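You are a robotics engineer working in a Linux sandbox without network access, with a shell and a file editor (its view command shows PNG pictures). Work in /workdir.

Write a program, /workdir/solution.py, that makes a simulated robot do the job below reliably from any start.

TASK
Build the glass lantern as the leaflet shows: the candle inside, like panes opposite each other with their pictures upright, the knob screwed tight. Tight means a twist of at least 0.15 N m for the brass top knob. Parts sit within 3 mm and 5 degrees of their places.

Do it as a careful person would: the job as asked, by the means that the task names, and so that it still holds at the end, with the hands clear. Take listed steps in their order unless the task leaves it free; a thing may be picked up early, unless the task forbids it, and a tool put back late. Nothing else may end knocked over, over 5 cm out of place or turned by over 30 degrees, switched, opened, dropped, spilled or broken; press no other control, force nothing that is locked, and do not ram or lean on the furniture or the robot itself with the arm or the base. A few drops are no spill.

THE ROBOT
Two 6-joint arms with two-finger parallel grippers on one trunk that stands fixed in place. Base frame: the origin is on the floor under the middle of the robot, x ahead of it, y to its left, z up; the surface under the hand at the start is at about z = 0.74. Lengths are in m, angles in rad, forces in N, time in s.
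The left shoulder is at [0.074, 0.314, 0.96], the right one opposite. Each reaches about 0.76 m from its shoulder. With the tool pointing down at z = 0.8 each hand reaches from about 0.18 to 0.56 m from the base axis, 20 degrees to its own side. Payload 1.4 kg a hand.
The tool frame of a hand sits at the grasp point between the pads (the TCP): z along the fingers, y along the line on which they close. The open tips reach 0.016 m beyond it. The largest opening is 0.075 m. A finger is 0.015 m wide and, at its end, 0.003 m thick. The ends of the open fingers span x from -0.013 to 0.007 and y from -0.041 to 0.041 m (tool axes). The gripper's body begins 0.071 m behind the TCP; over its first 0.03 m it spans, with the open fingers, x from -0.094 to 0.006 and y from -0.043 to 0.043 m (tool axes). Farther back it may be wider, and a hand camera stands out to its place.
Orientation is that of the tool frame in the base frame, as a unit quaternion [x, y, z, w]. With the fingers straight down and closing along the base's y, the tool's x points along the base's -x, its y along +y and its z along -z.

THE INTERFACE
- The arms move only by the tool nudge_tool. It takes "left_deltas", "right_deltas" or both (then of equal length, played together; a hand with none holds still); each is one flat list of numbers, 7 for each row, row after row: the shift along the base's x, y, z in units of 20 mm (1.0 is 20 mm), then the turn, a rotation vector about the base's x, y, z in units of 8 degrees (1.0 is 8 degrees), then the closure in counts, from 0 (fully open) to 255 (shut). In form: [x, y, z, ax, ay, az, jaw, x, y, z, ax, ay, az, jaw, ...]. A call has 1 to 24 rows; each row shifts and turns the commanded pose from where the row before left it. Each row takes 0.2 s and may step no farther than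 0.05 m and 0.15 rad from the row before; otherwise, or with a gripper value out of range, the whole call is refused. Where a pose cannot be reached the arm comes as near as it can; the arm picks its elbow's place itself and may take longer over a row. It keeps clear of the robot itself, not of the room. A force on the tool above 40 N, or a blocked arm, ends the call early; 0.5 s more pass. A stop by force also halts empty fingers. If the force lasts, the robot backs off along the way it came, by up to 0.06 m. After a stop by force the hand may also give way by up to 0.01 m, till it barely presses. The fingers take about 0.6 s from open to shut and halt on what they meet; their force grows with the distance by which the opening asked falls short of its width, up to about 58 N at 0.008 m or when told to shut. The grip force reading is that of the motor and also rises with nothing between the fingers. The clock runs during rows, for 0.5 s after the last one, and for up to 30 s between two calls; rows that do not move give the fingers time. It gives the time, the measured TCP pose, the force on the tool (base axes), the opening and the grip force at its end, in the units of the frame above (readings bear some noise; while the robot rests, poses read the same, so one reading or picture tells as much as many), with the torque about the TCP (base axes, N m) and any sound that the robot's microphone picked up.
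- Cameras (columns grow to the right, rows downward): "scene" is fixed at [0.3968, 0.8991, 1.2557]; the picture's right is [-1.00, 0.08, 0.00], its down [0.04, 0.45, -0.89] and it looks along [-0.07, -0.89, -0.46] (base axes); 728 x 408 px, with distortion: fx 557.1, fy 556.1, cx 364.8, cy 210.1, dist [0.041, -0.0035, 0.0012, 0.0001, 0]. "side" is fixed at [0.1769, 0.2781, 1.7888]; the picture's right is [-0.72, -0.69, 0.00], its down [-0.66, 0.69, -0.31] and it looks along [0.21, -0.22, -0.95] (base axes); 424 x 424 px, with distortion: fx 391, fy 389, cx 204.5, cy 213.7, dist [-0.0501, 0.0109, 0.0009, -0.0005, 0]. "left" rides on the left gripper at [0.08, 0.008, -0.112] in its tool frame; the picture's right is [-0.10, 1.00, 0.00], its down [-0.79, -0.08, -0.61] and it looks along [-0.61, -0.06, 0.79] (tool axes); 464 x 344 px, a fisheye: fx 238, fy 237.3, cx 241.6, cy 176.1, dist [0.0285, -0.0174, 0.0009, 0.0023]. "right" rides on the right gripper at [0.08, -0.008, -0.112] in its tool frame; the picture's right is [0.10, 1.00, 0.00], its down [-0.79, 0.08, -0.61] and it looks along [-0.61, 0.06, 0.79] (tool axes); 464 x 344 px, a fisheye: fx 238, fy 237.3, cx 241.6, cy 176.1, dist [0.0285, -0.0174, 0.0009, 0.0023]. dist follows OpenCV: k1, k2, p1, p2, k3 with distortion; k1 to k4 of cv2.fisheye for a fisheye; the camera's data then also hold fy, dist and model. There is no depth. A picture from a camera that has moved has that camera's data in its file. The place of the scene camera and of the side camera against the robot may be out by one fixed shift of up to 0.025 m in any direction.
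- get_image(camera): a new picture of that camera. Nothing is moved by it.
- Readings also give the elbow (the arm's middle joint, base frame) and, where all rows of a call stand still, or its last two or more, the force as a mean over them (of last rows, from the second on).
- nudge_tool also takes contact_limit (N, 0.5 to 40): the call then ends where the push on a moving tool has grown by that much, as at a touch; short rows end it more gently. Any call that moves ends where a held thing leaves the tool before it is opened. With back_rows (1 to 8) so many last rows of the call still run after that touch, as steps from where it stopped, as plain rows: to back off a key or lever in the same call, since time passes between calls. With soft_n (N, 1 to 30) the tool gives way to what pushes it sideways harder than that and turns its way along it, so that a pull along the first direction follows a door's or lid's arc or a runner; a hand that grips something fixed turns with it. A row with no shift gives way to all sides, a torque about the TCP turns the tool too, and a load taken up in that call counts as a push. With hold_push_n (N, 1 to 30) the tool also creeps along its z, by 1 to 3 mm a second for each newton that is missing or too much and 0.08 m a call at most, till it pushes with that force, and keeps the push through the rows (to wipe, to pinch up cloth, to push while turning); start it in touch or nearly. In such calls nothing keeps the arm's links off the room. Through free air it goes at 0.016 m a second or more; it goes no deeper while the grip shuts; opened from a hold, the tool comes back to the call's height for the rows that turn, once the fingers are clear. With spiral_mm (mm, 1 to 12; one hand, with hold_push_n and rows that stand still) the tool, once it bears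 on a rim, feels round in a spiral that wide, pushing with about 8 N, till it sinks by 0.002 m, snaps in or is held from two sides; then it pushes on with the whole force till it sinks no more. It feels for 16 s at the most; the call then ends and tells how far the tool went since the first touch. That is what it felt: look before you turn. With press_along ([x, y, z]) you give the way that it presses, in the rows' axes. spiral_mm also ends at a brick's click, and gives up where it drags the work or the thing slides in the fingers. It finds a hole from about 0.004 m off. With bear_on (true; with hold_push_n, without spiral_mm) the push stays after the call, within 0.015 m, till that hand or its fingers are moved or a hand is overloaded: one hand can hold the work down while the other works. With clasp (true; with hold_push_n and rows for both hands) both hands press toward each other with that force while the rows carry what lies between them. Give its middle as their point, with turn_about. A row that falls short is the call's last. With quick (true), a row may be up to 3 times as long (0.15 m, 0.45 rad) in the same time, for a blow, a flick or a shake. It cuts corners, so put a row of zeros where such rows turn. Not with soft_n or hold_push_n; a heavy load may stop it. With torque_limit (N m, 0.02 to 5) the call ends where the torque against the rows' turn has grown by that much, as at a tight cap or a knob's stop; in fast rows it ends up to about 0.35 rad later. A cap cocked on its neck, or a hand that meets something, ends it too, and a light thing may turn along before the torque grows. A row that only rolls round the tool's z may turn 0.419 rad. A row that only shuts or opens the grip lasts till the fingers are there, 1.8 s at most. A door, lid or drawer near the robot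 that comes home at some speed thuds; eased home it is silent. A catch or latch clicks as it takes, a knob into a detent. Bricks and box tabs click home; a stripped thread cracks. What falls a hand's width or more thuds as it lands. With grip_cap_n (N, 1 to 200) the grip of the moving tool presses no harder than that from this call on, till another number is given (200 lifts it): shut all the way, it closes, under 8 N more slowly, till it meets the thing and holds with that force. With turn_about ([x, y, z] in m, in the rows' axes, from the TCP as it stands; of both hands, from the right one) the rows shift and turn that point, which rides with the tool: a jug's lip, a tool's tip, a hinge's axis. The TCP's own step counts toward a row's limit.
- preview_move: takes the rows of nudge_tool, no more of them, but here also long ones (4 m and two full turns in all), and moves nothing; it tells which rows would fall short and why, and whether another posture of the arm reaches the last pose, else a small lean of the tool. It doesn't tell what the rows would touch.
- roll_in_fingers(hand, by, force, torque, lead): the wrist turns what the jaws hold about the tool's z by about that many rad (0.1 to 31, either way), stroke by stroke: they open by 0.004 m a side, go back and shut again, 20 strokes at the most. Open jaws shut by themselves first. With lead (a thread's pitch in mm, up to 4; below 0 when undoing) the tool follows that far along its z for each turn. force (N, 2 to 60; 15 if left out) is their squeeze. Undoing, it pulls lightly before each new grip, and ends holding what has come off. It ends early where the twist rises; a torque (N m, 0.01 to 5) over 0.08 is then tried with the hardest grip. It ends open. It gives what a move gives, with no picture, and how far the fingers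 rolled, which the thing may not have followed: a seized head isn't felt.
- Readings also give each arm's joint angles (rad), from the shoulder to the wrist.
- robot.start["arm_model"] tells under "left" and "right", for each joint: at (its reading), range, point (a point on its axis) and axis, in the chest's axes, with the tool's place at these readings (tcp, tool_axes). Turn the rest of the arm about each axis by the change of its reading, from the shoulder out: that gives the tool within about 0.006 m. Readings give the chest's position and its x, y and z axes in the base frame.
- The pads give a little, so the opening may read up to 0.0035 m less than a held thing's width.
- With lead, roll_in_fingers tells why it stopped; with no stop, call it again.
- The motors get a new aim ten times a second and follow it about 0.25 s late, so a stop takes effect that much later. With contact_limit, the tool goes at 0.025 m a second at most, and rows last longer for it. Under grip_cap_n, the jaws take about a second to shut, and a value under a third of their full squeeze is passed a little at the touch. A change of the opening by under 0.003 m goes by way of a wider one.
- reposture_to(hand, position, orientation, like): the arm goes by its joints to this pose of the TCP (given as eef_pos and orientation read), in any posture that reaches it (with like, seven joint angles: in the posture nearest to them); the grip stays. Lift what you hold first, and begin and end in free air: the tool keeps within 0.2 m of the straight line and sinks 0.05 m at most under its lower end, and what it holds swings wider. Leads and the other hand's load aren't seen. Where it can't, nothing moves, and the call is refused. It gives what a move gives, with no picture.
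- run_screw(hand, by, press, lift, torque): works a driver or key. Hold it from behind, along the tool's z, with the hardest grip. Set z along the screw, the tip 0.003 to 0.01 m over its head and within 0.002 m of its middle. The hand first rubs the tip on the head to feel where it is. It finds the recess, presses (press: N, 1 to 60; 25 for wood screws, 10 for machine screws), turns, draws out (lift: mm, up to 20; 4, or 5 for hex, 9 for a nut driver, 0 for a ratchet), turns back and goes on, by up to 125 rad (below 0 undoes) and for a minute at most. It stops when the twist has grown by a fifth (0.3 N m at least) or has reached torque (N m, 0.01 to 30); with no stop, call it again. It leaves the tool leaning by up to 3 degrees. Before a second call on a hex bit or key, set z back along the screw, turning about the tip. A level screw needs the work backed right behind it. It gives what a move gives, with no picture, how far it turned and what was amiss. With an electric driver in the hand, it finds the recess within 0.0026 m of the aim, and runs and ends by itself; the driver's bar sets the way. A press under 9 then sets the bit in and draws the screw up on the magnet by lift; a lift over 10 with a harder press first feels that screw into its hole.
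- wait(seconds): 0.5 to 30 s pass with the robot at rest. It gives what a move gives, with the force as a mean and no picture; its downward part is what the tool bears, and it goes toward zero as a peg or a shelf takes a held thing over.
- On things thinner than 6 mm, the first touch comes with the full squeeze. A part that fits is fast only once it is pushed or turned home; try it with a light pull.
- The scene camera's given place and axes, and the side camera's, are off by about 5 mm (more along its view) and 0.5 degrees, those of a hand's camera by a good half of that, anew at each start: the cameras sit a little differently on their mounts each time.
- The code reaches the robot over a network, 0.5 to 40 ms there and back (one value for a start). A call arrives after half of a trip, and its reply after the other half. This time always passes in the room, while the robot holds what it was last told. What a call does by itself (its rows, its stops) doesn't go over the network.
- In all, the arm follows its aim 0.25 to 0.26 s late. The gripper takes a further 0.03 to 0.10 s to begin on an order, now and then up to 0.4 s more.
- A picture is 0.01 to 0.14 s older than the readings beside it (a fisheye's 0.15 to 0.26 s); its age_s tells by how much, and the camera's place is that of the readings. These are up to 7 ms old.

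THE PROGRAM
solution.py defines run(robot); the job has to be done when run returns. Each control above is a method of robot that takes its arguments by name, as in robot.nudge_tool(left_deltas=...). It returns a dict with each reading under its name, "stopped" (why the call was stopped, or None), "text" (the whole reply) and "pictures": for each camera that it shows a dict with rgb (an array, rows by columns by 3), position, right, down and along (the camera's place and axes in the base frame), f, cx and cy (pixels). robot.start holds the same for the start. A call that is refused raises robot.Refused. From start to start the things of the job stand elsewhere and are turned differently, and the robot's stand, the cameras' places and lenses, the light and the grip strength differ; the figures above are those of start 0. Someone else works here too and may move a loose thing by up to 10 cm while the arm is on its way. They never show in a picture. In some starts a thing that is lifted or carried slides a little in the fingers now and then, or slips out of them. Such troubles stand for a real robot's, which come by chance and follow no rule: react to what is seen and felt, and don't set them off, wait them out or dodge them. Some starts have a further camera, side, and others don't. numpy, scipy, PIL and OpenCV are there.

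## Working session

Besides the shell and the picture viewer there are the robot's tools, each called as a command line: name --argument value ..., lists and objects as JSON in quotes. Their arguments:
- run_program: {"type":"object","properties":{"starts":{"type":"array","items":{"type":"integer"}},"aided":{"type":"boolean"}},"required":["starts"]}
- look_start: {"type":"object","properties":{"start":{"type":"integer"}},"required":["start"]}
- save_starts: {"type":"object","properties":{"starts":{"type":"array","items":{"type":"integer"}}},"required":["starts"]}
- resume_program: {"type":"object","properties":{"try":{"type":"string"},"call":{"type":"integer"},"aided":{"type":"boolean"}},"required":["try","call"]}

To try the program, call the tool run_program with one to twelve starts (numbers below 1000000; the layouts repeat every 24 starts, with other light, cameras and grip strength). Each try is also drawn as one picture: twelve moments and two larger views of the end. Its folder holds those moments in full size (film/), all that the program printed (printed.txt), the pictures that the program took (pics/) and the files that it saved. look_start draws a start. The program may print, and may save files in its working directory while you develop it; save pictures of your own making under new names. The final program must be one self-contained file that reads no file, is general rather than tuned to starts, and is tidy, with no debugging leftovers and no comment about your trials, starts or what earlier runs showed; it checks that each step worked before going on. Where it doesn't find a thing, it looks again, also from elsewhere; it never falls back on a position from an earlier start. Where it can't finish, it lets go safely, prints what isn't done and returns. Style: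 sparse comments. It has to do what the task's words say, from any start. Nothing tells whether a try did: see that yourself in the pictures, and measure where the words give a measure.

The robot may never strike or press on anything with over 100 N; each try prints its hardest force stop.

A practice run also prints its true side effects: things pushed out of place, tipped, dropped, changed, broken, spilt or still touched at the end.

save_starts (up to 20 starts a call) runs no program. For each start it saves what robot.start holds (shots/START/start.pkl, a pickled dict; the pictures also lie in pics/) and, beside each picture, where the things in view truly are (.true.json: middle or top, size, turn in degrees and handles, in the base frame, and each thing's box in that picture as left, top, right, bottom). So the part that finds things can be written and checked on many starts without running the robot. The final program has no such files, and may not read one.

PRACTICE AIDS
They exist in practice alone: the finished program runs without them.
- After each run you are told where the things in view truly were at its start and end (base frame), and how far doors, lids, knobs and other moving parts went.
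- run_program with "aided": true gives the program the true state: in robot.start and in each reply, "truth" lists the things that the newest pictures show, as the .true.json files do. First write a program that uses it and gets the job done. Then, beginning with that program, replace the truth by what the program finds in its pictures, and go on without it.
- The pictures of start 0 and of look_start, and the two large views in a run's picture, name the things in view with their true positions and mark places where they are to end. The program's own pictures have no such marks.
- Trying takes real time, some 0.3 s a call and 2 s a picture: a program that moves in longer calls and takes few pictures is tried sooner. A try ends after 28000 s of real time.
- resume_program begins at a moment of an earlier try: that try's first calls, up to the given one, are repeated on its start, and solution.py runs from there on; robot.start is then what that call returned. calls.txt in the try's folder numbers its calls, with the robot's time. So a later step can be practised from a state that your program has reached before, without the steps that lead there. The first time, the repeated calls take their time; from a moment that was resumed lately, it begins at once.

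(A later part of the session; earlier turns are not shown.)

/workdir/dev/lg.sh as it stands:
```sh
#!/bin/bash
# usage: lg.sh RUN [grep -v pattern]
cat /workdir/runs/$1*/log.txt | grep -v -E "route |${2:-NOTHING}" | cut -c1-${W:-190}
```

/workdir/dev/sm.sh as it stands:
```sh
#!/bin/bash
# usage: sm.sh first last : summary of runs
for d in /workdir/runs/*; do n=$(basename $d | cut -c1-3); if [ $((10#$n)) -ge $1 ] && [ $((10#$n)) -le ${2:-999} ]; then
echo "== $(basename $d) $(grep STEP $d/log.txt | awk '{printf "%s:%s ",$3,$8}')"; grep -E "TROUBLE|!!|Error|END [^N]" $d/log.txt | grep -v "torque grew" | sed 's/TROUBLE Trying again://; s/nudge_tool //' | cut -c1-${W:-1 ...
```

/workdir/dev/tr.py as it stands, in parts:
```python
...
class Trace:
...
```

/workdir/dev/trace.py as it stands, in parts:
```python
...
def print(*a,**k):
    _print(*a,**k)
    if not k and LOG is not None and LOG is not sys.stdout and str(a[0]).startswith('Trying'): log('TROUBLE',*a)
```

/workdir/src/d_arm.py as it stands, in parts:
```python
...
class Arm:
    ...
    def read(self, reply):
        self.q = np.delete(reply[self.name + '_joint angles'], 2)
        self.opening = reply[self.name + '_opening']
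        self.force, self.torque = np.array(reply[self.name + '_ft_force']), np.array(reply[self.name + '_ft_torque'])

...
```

```bash
cd /workdir; dev/sm.sh 30; W=150 dev/lg.sh 030_start48 | sed -n '/STEP 2 /,$p' | head -40
```

```text
== 030_start48 0:53 1:107 2:131 
135  the candle is not where it was.
150  the candle is not where it was.
163  the candle is not where it was.
176  the candle is not where it was.
191  there is no spot for the candle.
191  there is no spot for the candle.
194 END the candle and all steps after it, as there is no spot for the candle
== 030_start49 0:50 1:88 2:113 3:140 4:170 5:238 6:263 
377  the post does not sit in its place.
445  the post cannot be found.
515  the post cannot be found.
587  the post cannot be found.
657  the post cannot be found.
729  the post cannot be found.
801 END the post and all steps after it, as the post cannot be found
== 030_start50 0:52 1:86 2:111 3:141 4:166 5:199 6:238 7:263 8:297 9:333 10:366 11:403 12:436 13:469 14:638 
== 030_start51 0:52 1:86 2:113 3:143 4:172 5:199 6:227 7:255 8:289 9:325 10:359 11:396 
421  the post has moved.
447  there is no way to carry the post.
447  there is no way to carry the post.
447  there is no way to carry the post.
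447  there is no way to carry the post.
447  there is no way to carry the post.
447  there is no way to carry the post.
450 END the post and all steps after it, as there is no way to carry the post
132 STEP 2 done; resume at call 131 clock 223 cpu 1
132  pick candle right cost 0.61 pitch -0 lean 0
135   resight candle False m0.39 f0.59 n90 err[4.6 -4.9 -0.7] t20/0 0.1s
135 TROUBLE Trying again: the candle is not where it was.
141   resight candle True m0.54 f0.87 n253 err[2.6 -4.6 1.9] t16/0 0.3s
146   resight candle True m0.59 f0.92 n173 err[-0.4 -0.8 -0.8] t2/0 0.3s
146  pick candle right cost 0.69 pitch -0 lean 0
148   resight candle True m0.69 f0.87 n76 err[-2.6 -8.9 -1.6] t21/0 0.1s
148  pick candle right cost 0.71 pitch -0 lean 0
150   resight candle False m0.44 f0.52 n90 err[-2.6 -8.9 -1.6] t21/0 0.1s
150 TROUBLE Trying again: the candle is not where it was.
156   resight candle True m0.59 f0.88 n256 err[2.2 -3.0 1.4] t13/0 0.3s
161   resight candle True m0.62 f0.91 n173 err[-0.6 -1.9 -0.8] t0/0 0.3s
161  pick candle right cost 0.67 pitch -10 lean 0
163   resight candle False m0.31 f0.78 n91 err[-0.6 -1.9 -0.8] t0/0 0.1s
163 TROUBLE Trying again: the candle is not where it was.
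169   resight candle True m0.49 f0.59 n254 err[2.9 -5.0 -0.1] t17/0 0.3s
174   resight candle True m0.62 f0.92 n173 err[-0.7 -1.8 -0.8] t1/0 0.3s
174  pick candle right cost 0.68 pitch -10 lean 0
176   resight candle False m0.31 f0.77 n92 err[-0.7 -1.8 -0.8] t1/0 0.1s
176 TROUBLE Trying again: the candle is not where it was.
182   resight candle False m0.55 f0.37 n256 err[-0.7 -1.8 -0.8] t1/0 0.3s
182   locate candle True 3 err[1.6 -3.7 3.2] t15/0 1.0s
187   resight candle True m0.56 f0.91 n174 err[-0.9 -1.1 -2.0] t2/0 0.2s
187  pick candle right cost 0.70 pitch -0 lean 0
189   resight candle True m0.68 f0.91 n87 err[-2.0 -3.2 -2.4] t7/0 0.1s
191   resight candle True m0.39 f0.71 n68 err[-0.3 -22.8 -13.9] t90/0 0.2s
191 TROUBLE Trying again: there is no spot for the candle.
191 TROUBLE Trying again: there is no spot for the candle.
194 END the candle and all steps after it, as there is no spot for the candle
```

```bash
cd /workdir && python dev/tr.py 030_start48 out 4 4 400 135 135r 148 150 163 163r 189 191
```

```text
(no output)
```

View /workdir/v/out.png

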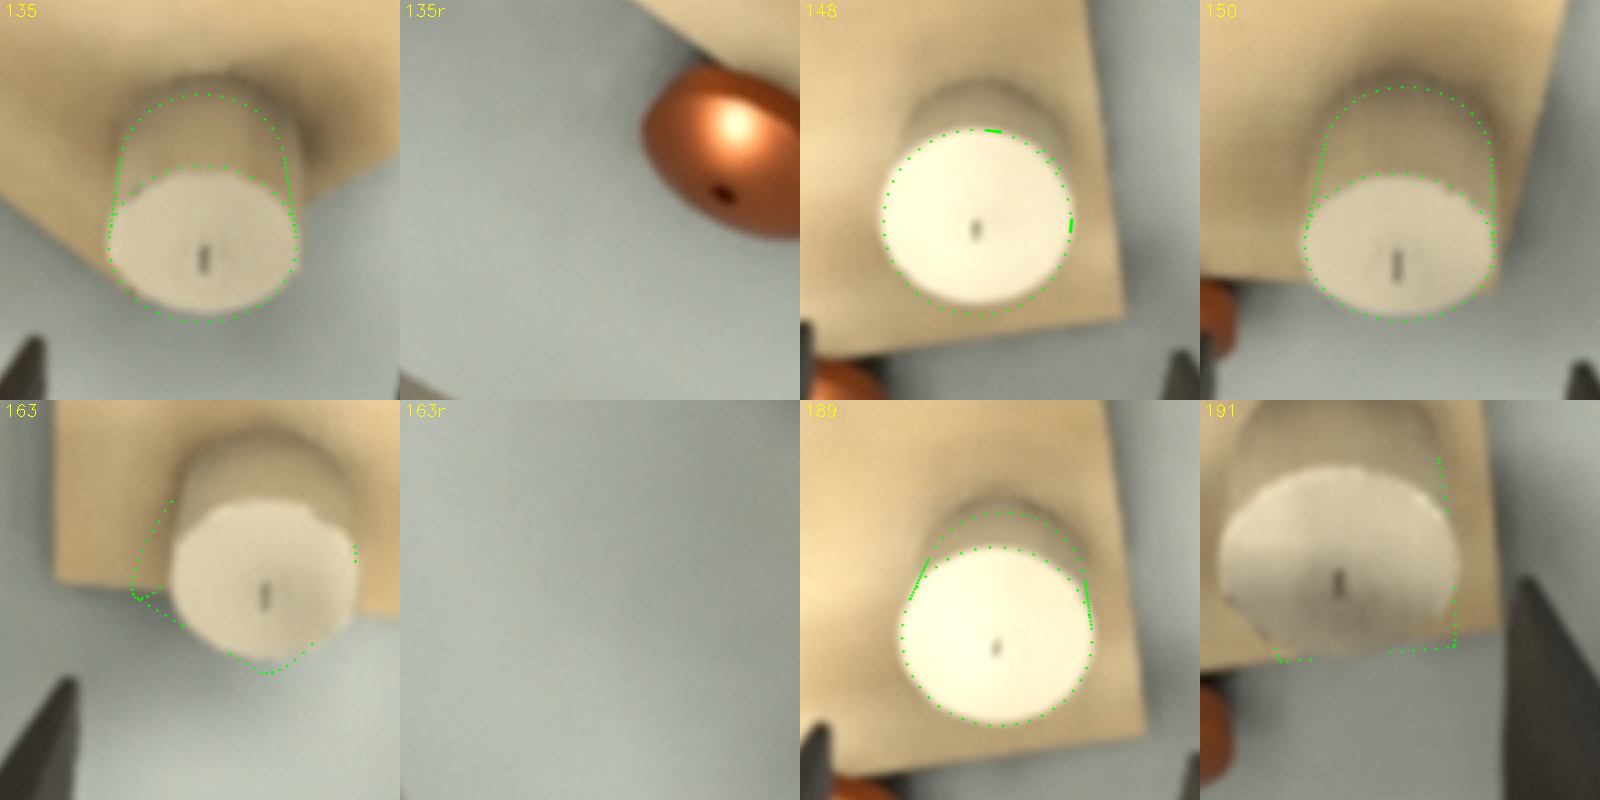

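```bash
cd /workdir && W=175 dev/lg.sh 030_start49 "slide" | sed -n '/STEP 4 /,/TROUBLE/p' | sed 's/ g\[.*//' | head -120
```

```text
171 STEP 4 done; resume at call 170 clock 269 cpu 1
171  pick post left cost 0.65 pitch -0 lean 0
173   resight post True m0.91 f0.87 n116 err[0.6 0.4 0.2] t0/0 0.0s
175   resight post True m0.85 f0.87 n116 err[1.1 1.3 0.2] t0/0 0.0s
185   held post m69 n103
185  insert post
188   work 86 - off[0.2 -0.4 26.0][0.2 -0.1 -0.0] rel[-0.4 0.4 -2.8] t4 m64 n103
192   work 86 - off[-0.6 -0.6 14.8][-0.2 0.0 0.3] rel[-1.1 -0.3 -2.9] t4 m63 n103
194   work 87 - off[0.6 0.5 7.0][0.1 -0.2 0.2] rel[-1.4 0.0 -3.7] t4 m65 n98
196   work 87 - off[0.8 0.6 6.8][0.3 -0.4 -0.0] rel[-0.6 0.1 -3.8] t4 m66 n98
198   work 85 - off[0.7 0.7 18.8][0.2 -0.1 -0.2] rel[-0.4 0.3 -3.7] t4 m62 n103
202   work 86 - off[0.2 -1.0 14.6][-0.1 -0.3 -0.2] rel[-0.9 0.1 -3.0] t4 m64 n103
204   work 89 - off[-0.5 -0.9 6.9][-0.3 0.4 -0.1] rel[-1.0 0.4 -3.7] t4 m67 n98
206   work 87 - off[-0.5 -0.8 6.7][-0.1 0.2 -0.1] rel[-0.1 0.3 -3.8] t4 m66 n98
208   work 87 - off[0.4 -0.1 19.0][-0.1 0.1 -0.1] rel[-0.3 0.0 -3.5] t4 m63 n103
210   work 85 - off[-0.6 -0.5 17.3][0.1 -0.1 -0.2] rel[-0.3 -0.4 -2.3] t4 m63 n103
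212   work 87 47 off[-1.9 0.5 6.9][0.1 -0.5 0.0] rel[-0.8 0.4 -3.9] t4 m67 n98
214   work 87 59 off[-1.7 0.7 6.8][-0.0 -0.4 0.1] rel[-0.7 0.5 -3.1] t4 m67 n98
216   work 85 65 off[-1.7 0.6 17.7][-0.3 -0.1 0.4] rel[-0.3 -0.4 -3.1] t4 m62 n103
222   work 86 - off[1.1 0.3 15.8][0.1 0.1 0.1] rel[-0.6 -0.1 -2.9] t4 m64 n103
224   work 86 - off[1.5 -0.0 7.0][0.0 0.3 0.1] rel[-0.9 -0.2 -3.6] t4 m64 n98
226   work 87 - off[1.5 0.1 6.8][0.3 -0.2 -0.1] rel[-0.5 0.7 -3.8] t4 m63 n98
228   work 86 - off[0.7 0.2 17.7][0.2 0.1 -0.1] rel[-1.0 0.2 -2.8] t4 m63 n103
232   work 86 45 off[-2.0 -0.0 15.8][0.0 -0.3 0.1] rel[-0.9 0.3 -2.8] t4 m65 n103
234   work 87 21 off[-4.3 -0.0 4.9][-0.3 0.4 0.2] rel[-0.8 0.1 -3.7] t4 m66 n98
236   work 88 48 off[-4.3 -0.0 -3.0][-0.5 0.3 -0.2] rel[-0.9 -0.1 -2.8] t4 m71 n88
236  inserted [-4.3 -0.0 -3.0][-0.5 0.3 -0.2] F [-0.2  0.9  2.2]
239   work 86 43 80 err[0.4 -0.3 -0.3] t1/0
239   misfit post m0.80 n116 [-0.6 -0.1 0.8][0.1 0.7 0.1] true [-0.7 -0.8 -0.3] t0
239 STEP 5 done; resume at call 238 clock 338 cpu 2
239  pick post left cost 0.78 pitch -10 lean 0
241   resight post True m0.91 f0.75 n116 err[-0.4 1.5 0.4] t1/0 0.0s
243   resight post True m0.87 f0.73 n116 err[0.3 1.0 0.4] t0/0 0.0s
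250   held post m86 n107
250  insert post
253   work 94 - - off[1.1 1.6 24.2][-0.1 -0.0 -0.3] rel[1.1 0.2 -0.6] t0 m88 n107
257   work 92 - - off[-0.3 0.2 16.3][-0.3 0.0 0.0] rel[0.6 0.5 0.3] t0 m90 n107
259   work 93 - - off[0.1 0.2 5.3][0.1 0.0 0.1] rel[1.1 -0.1 0.2] t0 m90 n102
261   work 93 - - off[0.7 -0.4 0.1][-0.1 -0.2 0.1] rel[0.5 0.5 -0.0] t0 m89 n96
261  inserted [0.7 -0.4 0.1][-0.1 -0.2 0.1] F [ 0.6 -0.3  2.7]
264   work 89 92 - 85 err[-1.8 -0.3 0.1] t0/0
264   misfit post m0.85 n116 [0.0 -0.1 -0.2][-0.0 0.4 -0.1] true [0.2 0.3 0.0] t0
264 STEP 6 done; resume at call 263 clock 371 cpu 1
264  pick post left cost 1.00 pitch -30 lean 0
266   resight post True m0.91 f0.85 n116 err[0.1 0.9 0.6] t1/0 0.0s
268   resight post True m0.85 f0.85 n115 err[-2.6 1.7 0.4] t3/0 0.0s
279   held post m73 n107
279  insert post
282   work 84 82 95 88 off[-1.1 -0.4 26.5][0.0 -0.0 -0.1] rel[0.9 -0.8 7.7] t6 m60 n107
291   work 86 74 96 87 off[2.1 -1.3 18.3][-0.3 -0.6 -0.0] rel[1.5 -0.2 7.3] t6 m60 n107
300   work 89 81 98 88 off[5.2 -1.7 18.0][-0.4 -0.8 0.3] rel[1.8 -0.5 7.9] t7 m60 n107
309   work 89 37 97 89 off[4.8 -1.3 18.2][-0.3 -0.8 0.4] rel[2.4 -0.9 7.9] t7 m60 n107
318   work 95 43 96 84 off[3.6 -0.8 18.2][-0.1 -0.6 0.2] rel[2.8 -0.5 7.6] t7 m61 n107
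320   work 87 78 96 85 off[6.2 -1.0 17.8][-0.4 -1.5 -0.5] rel[4.1 -1.4 7.5] t7 m57 n107
322   work 92 69 93 85 off[-4.3 -0.2 18.2][-0.5 0.7 -0.2] rel[-1.2 -0.5 7.0] t4 m63 n104
331   work 95 74 97 87 off[-0.5 -0.6 17.4][0.0 -0.5 -0.1] rel[-0.9 -0.4 7.2] t5 m64 n102
333   work 72 - - 88 off[-1.2 -0.7 10.3][0.3 10.7 0.3] rel[-0.9 -0.8 -0.2] t13 m77 n109
335   work 99 - - 85 off[-2.2 -0.3 10.6][0.1 12.1 0.9] rel[2.5 -1.0 -0.2] t11 m75 n107
344   work 97 84 34 77 off[-11.4 2.1 10.4][0.2 1.7 -0.6] rel[-0.8 -1.1 -0.0] t2 m28 n36
353   work 98 92 95 88 off[-4.2 4.7 11.3][0.7 0.4 0.1] rel[-1.1 -0.4 -0.2] t2 m48 n54
356   work 99 87 94 86 off[-1.0 -0.2 15.2][0.0 0.0 0.1] rel[-1.2 0.3 0.5] t2 m33 n40
358   work 99 83 90 88 off[-3.3 0.3 3.4][0.4 0.5 -0.2] rel[-1.2 -0.2 -0.3] t2 m20 n29
360   work 98 80 90 91 off[-2.0 -0.2 -12.1][0.2 -0.8 -0.4] rel[-1.9 0.4 -11.9] t2 m71 n20
362   work 99 88 93 82 off[-2.4 -1.0 18.2][-0.1 -0.6 -0.4] rel[-2.2 -0.2 -11.6] t2 m59 n63
365   work 95 90 97 82 off[0.6 -0.2 14.2][-0.0 0.1 -0.0] rel[-2.5 0.5 -11.6] t1 m55 n64
367   work 99 86 98 83 off[0.5 0.3 5.5][-0.0 0.1 -0.1] rel[-1.6 0.2 -12.4] t1 m46 n50
369   work 99 84 97 86 off[1.2 0.3 -1.2][-0.1 -0.0 0.2] rel[-2.0 0.2 -12.0] t1 m34 n39
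369  inserted [1.2 0.3 -1.2][-0.1 -0.0 0.2] F [-1.8  0.9  1.3]
372   work 98 19 88 74 13 err[1.0 -0.4 0.6] t1/0
372   misfit post m0.17 n67 [0.8 -0.4 1.9][0.7 0.6 -0.3] true [-46.4 0.7 -13.2] t48
377   work 80 47 80 85 18 | 86 - - 86 24 err[0.5 -1.8 -0.9] t0/0
377   misfit post m0.22 n231 [-1.6 1.1 1.7][1.9 1.0 0.2] true [-45.9 0.3 -13.3] t48
377 TROUBLE Trying again: the post does not sit in its place.
```

```bash
cd /workdir && W=175 dev/lg.sh 030_start49 "slide" | grep -E "held post|^(188|282|333|344|360) " ; python dev/tr.py 030_start49 out 3 1.2 400 185 250 279 282 333 360
```

```text
154   held post m81 n103 g[-3.8 -0.1 106.3][0.3 0.2 -0.0] op17.6 err[-0.1 0.6 0.0] t0/0
185   held post m69 n103 g[-6.2 -0.1 109.9][0.1 -2.7 -0.1] op17.6 err[1.0 0.8 -3.7] t3/1
188   work 86 - off[0.2 -0.4 26.0][0.2 -0.1 -0.0] rel[-0.4 0.4 -2.8] t4 m64 n103 g[-6.2 -0.1 109.9][0.1 -2.7 -0.1]
250   held post m86 n107 g[-3.2 -0.2 109.5][-0.2 -10.5 0.0] op17.5 err[0.0 1.2 -0.4] t0/0
279   held post m73 n107 g[-6.3 -0.3 109.2][0.3 -30.2 -0.1] op17.6 err[-1.4 1.9 0.5] t3/0
282   work 84 82 95 88 off[-1.1 -0.4 26.5][0.0 -0.0 -0.1] rel[0.9 -0.8 7.7] t6 m60 n107 g[-6.3 -0.3 109.2][0.3 -30.2 -0.1]
333   work 72 - - 88 off[-1.2 -0.7 10.3][0.3 10.7 0.3] rel[-0.9 -0.8 -0.2] t13 m77 n109 g[-8.3 -0.5 112.7][0.1 -44.3 0.2]
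344   work 97 84 34 77 off[-11.4 2.1 10.4][0.2 1.7 -0.6] rel[-0.8 -1.1 -0.0] t2 m28 n36 g[-14.5 0.0 112.6][0.4 -44.3 0.0]
360   work 98 80 90 91 off[-2.0 -0.2 -12.1][0.2 -0.8 -0.4] rel[-1.9 0.4 -11.9] t2 m71 n20 g[-12.3 -0.5 124.9][0.6 -43.5 -0.0]
```

View /workdir/v/out.png

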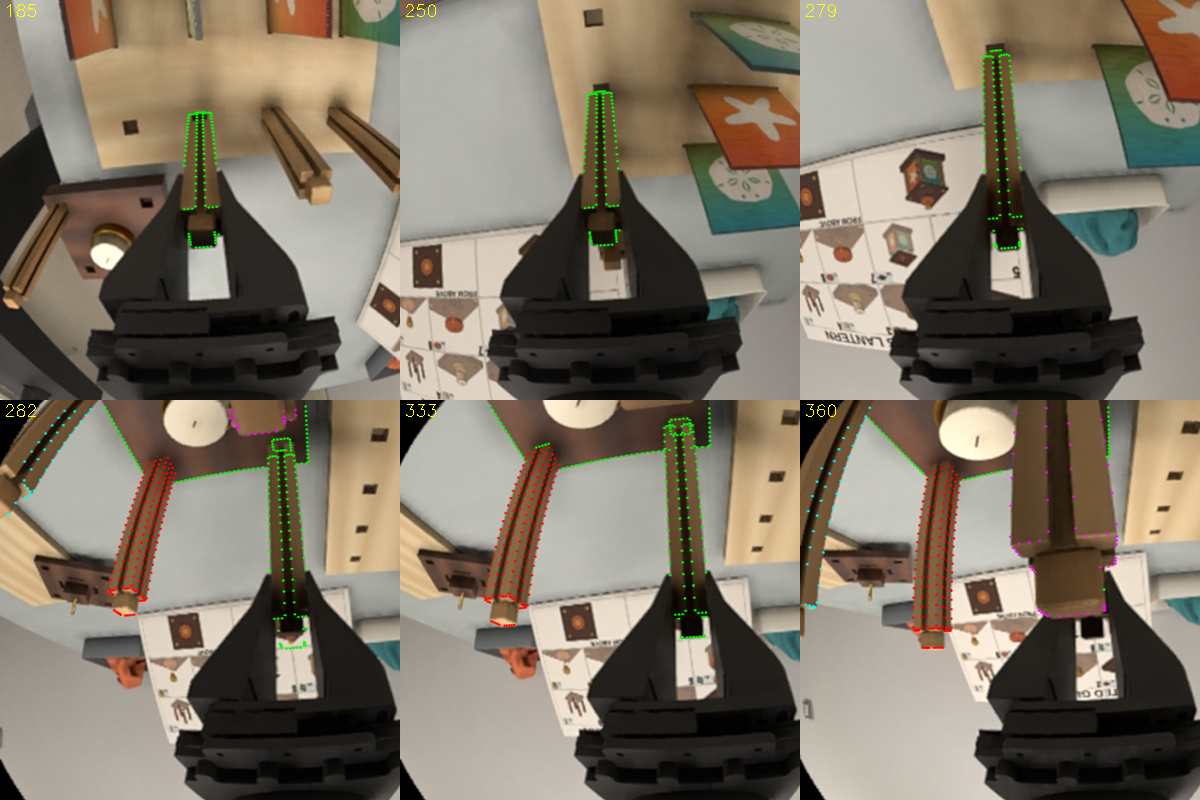

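```bash
cd /workdir && W=175 dev/lg.sh 030_start51 "slide" | sed -n '/STEP 11 /,/no way/p' | head -40; python dev/tr.py 030_start51 out 2 2 680 420 421 420r 421r
```

```text
398 STEP 11 done; resume at call 396 clock 607 cpu 3
398  pick roof right cost 0.75 pitch -10 lean 0
401   resight roof True m0.88 f0.87 n371 err[2.5 -2.0 1.1] t0/0 0.1s
403   resight roof True m0.84 f0.85 n340 err[2.5 -1.8 1.1] t0/0 0.1s
411   held roof m81 n304 g[-3.7 -0.1 31.6][0.1 -10.0 -0.1] op39.7 err[2.8 -0.1 2.8] t0/1
411  insert roof
416   work 82 - 41 64 - | 96 78 37 50 79 off[-2.5 2.3 21.6][0.5 0.4 -0.0] rel[-0.0 1.9 -0.4] t1 m63 n132 g[-4.2 -1.1 32.0][0.0 -10.2 -0.3]
421 TROUBLE Trying again: the post has moved.
430   resight post True m0.61 f0.89 n375 err[0.6 0.5 0.4] t2/0 0.1s
436   resight post True m0.73 f0.82 n284 err[1.0 1.7 0.4] t1/0 0.1s
440   held roof m79 n303 g[-3.9 -0.2 31.8][0.1 -10.2 -0.2] op39.7 err[1.7 0.5 1.9] t0/0
447   resight roof True m0.82 f0.86 n359 err[1.6 0.9 1.3] t0/0 0.1s
447   set down at [564.3 -201.0 752.9]
447 TROUBLE Trying again: there is no way to carry the post.
```

View /workdir/v/out.png

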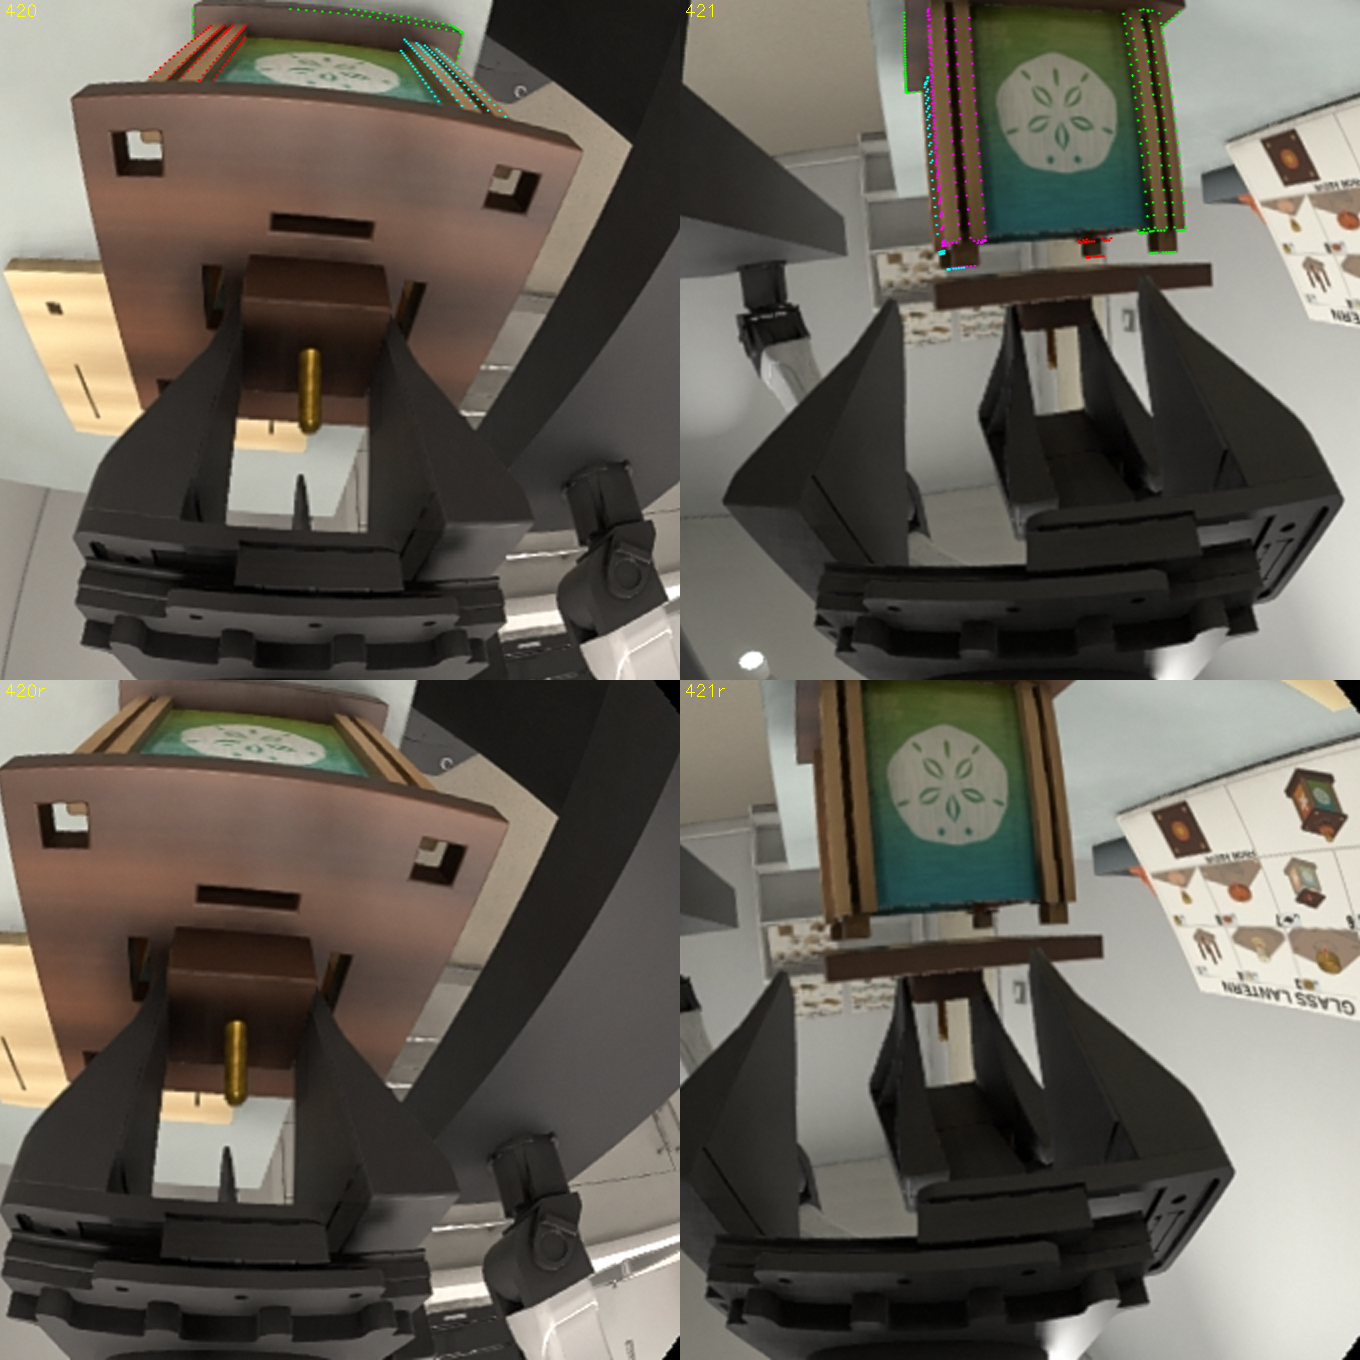

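```bash
cd /workdir && grep -E "knob|candle" runs/030_start51/log.txt | head -5 | cut -c1-300; cat dev/fake.py; python - <<'E'
import sys
sys.argv=['x']
exec(open('dev/tr.py').read())
t=Trace('030_start51')
for c,d in t.V.items():
    k=[x for x in d['truth'] if 'knob' in x['name']]
    if k: print(k[0]);break
print([ (n,T.round(3)) for n,k,T in t.V[max(t.V)]['things'] if n=='knob'])
E
```

```text
34   locate candle True 16 err[-1.2 0.3 1.2] t1/0 0.8s
34   locate knob True 16 err[-1.4 -3.2 -2.1] t97/94 0.8s
43   resight knob True m0.60 f0.75 n153 err[2.1 -0.4 0.9] t95/94 0.3s
53   resight candle True m0.56 f0.76 n180 err[4.8 -0.5 1.0] t2/0 0.3s
53 plinth err[-0.8 0.1 0.0] t0/0; roof err[-0.8 0.1 0.9] t0/0; cup err[2.0 -1.0 0.1] t1/0; candle err[4.8 -0.5 1.0] t2/0; cowl err[0.6 1.1 0.1] t2/0; knob err[2.1 -0.4 0.9] t95/94;
# offline planning check from saved survey states: python dev/fake.py RUN_DIR...
import sys,pickle,os,numpy as np
os.makedirs('/tmp/fake',exist_ok=True);os.chdir('/tmp/fake')
exec(open('/workdir/solution.py').read())
def surveyed(d):
    global R,LOG,B
    LOG=open('/dev/null','w')
    if d.isdigit():
        f=f'/workdir/dev/sv_{d}';os.makedirs(f,exist_ok=True)
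        if not os.path.exists(f+'/state1.pkl'):
            L=pickle.load(open(f'/workdir/runs/006_start{d}/log.pkl','rb'));P=[];last=None
            for n,k,r in L:
                if n=='get_image': P.append((last,r))
                else: last=r
            class F:
                start=L[0][2];Refused=Exception
                def get_image(s,camera): l,r=P.pop(0);B.left.read(l);B.right.read(l);return r
            R=Rec(F());B=Builder(R);B.travel=lambda *a:None;B.inspect=lambda t:True;B.survey();del B.travel,B.inspect;Pk(open(f+'/state1.pkl','wb')).dump(B)
        d=f
    R=Rec(type('F',(),dict(start={},Refused=KeyError))());B=restore(d+'/state1.pkl',R);patch(B)
    for a in B.arms: a.q=a.aim=a.solve(spot(a,*PARKED))
    return B
def dry(B):
    o=[]
    def pick(t,p): o.append('%s:%s%.0f%s/%.1f'%(t.name[:4],p.arm.name[0],np.degrees(np.arctan2(-p.grasp[0,2],-p.grasp[2,2]))+.01,'' if not p.lean else 'L%d'%p.lean,p.cost));B.cur=t;return True
    def sd(arm,g): B.cur.pose=g;o.append('->%.2f,%.2f'%tuple(g[:2,3]))
    def fit(t,seat):
        try: p=B.bring(t,seat)
        except Trouble as e: o.append('!!'+str(e));p=None
        t.seat=seat;t.pose=B.plinth.pose@seat
        if t is B.knob and p:
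            ok=[leeway(p.arm.solve(p.end@pose(rz(a))@p.grasp))>.06 for a in np.arange(-30,31)*.1];o.append('span%.1f'%(.1*sum(len(list(itertools.takewhile(bool,x))) for x in(ok[30:],ok[29::-1]))))
    B.pick,B.set_down,B.look_at,B.fit_in=pick,sd,lambda *a:[],fit
    for k,(n,step) in enumerate(B.agenda()):
        try: k and step()
        except Trouble as e: o.append('!!'+str(e))
    return o
if 'fake' in sys.argv[0]:
  for d in sys.argv[1:]:
    B=surveyed(d);t0=time.time();o=dry(B);print(d[-2:],*o,'%.0fs'%(time.time()-t0))
{'name': 'brass top knob', 'centre': [0.646, -0.287, 0.754], 'size': [0.028, 0.028, 0.028], 'yaw': 133.0, 'tilt': 94, 'foot_top_z': [0.733, 0.775]}
[('knob', array([[-0.3 ,  0.71, -0.63,  0.66],
       [ 0.35, -0.53, -0.77, -0.28],
       [-0.89, -0.46, -0.09,  0.76],
       [ 0.  ,  0.  ,  0.  ,  1.  ]]))]
```

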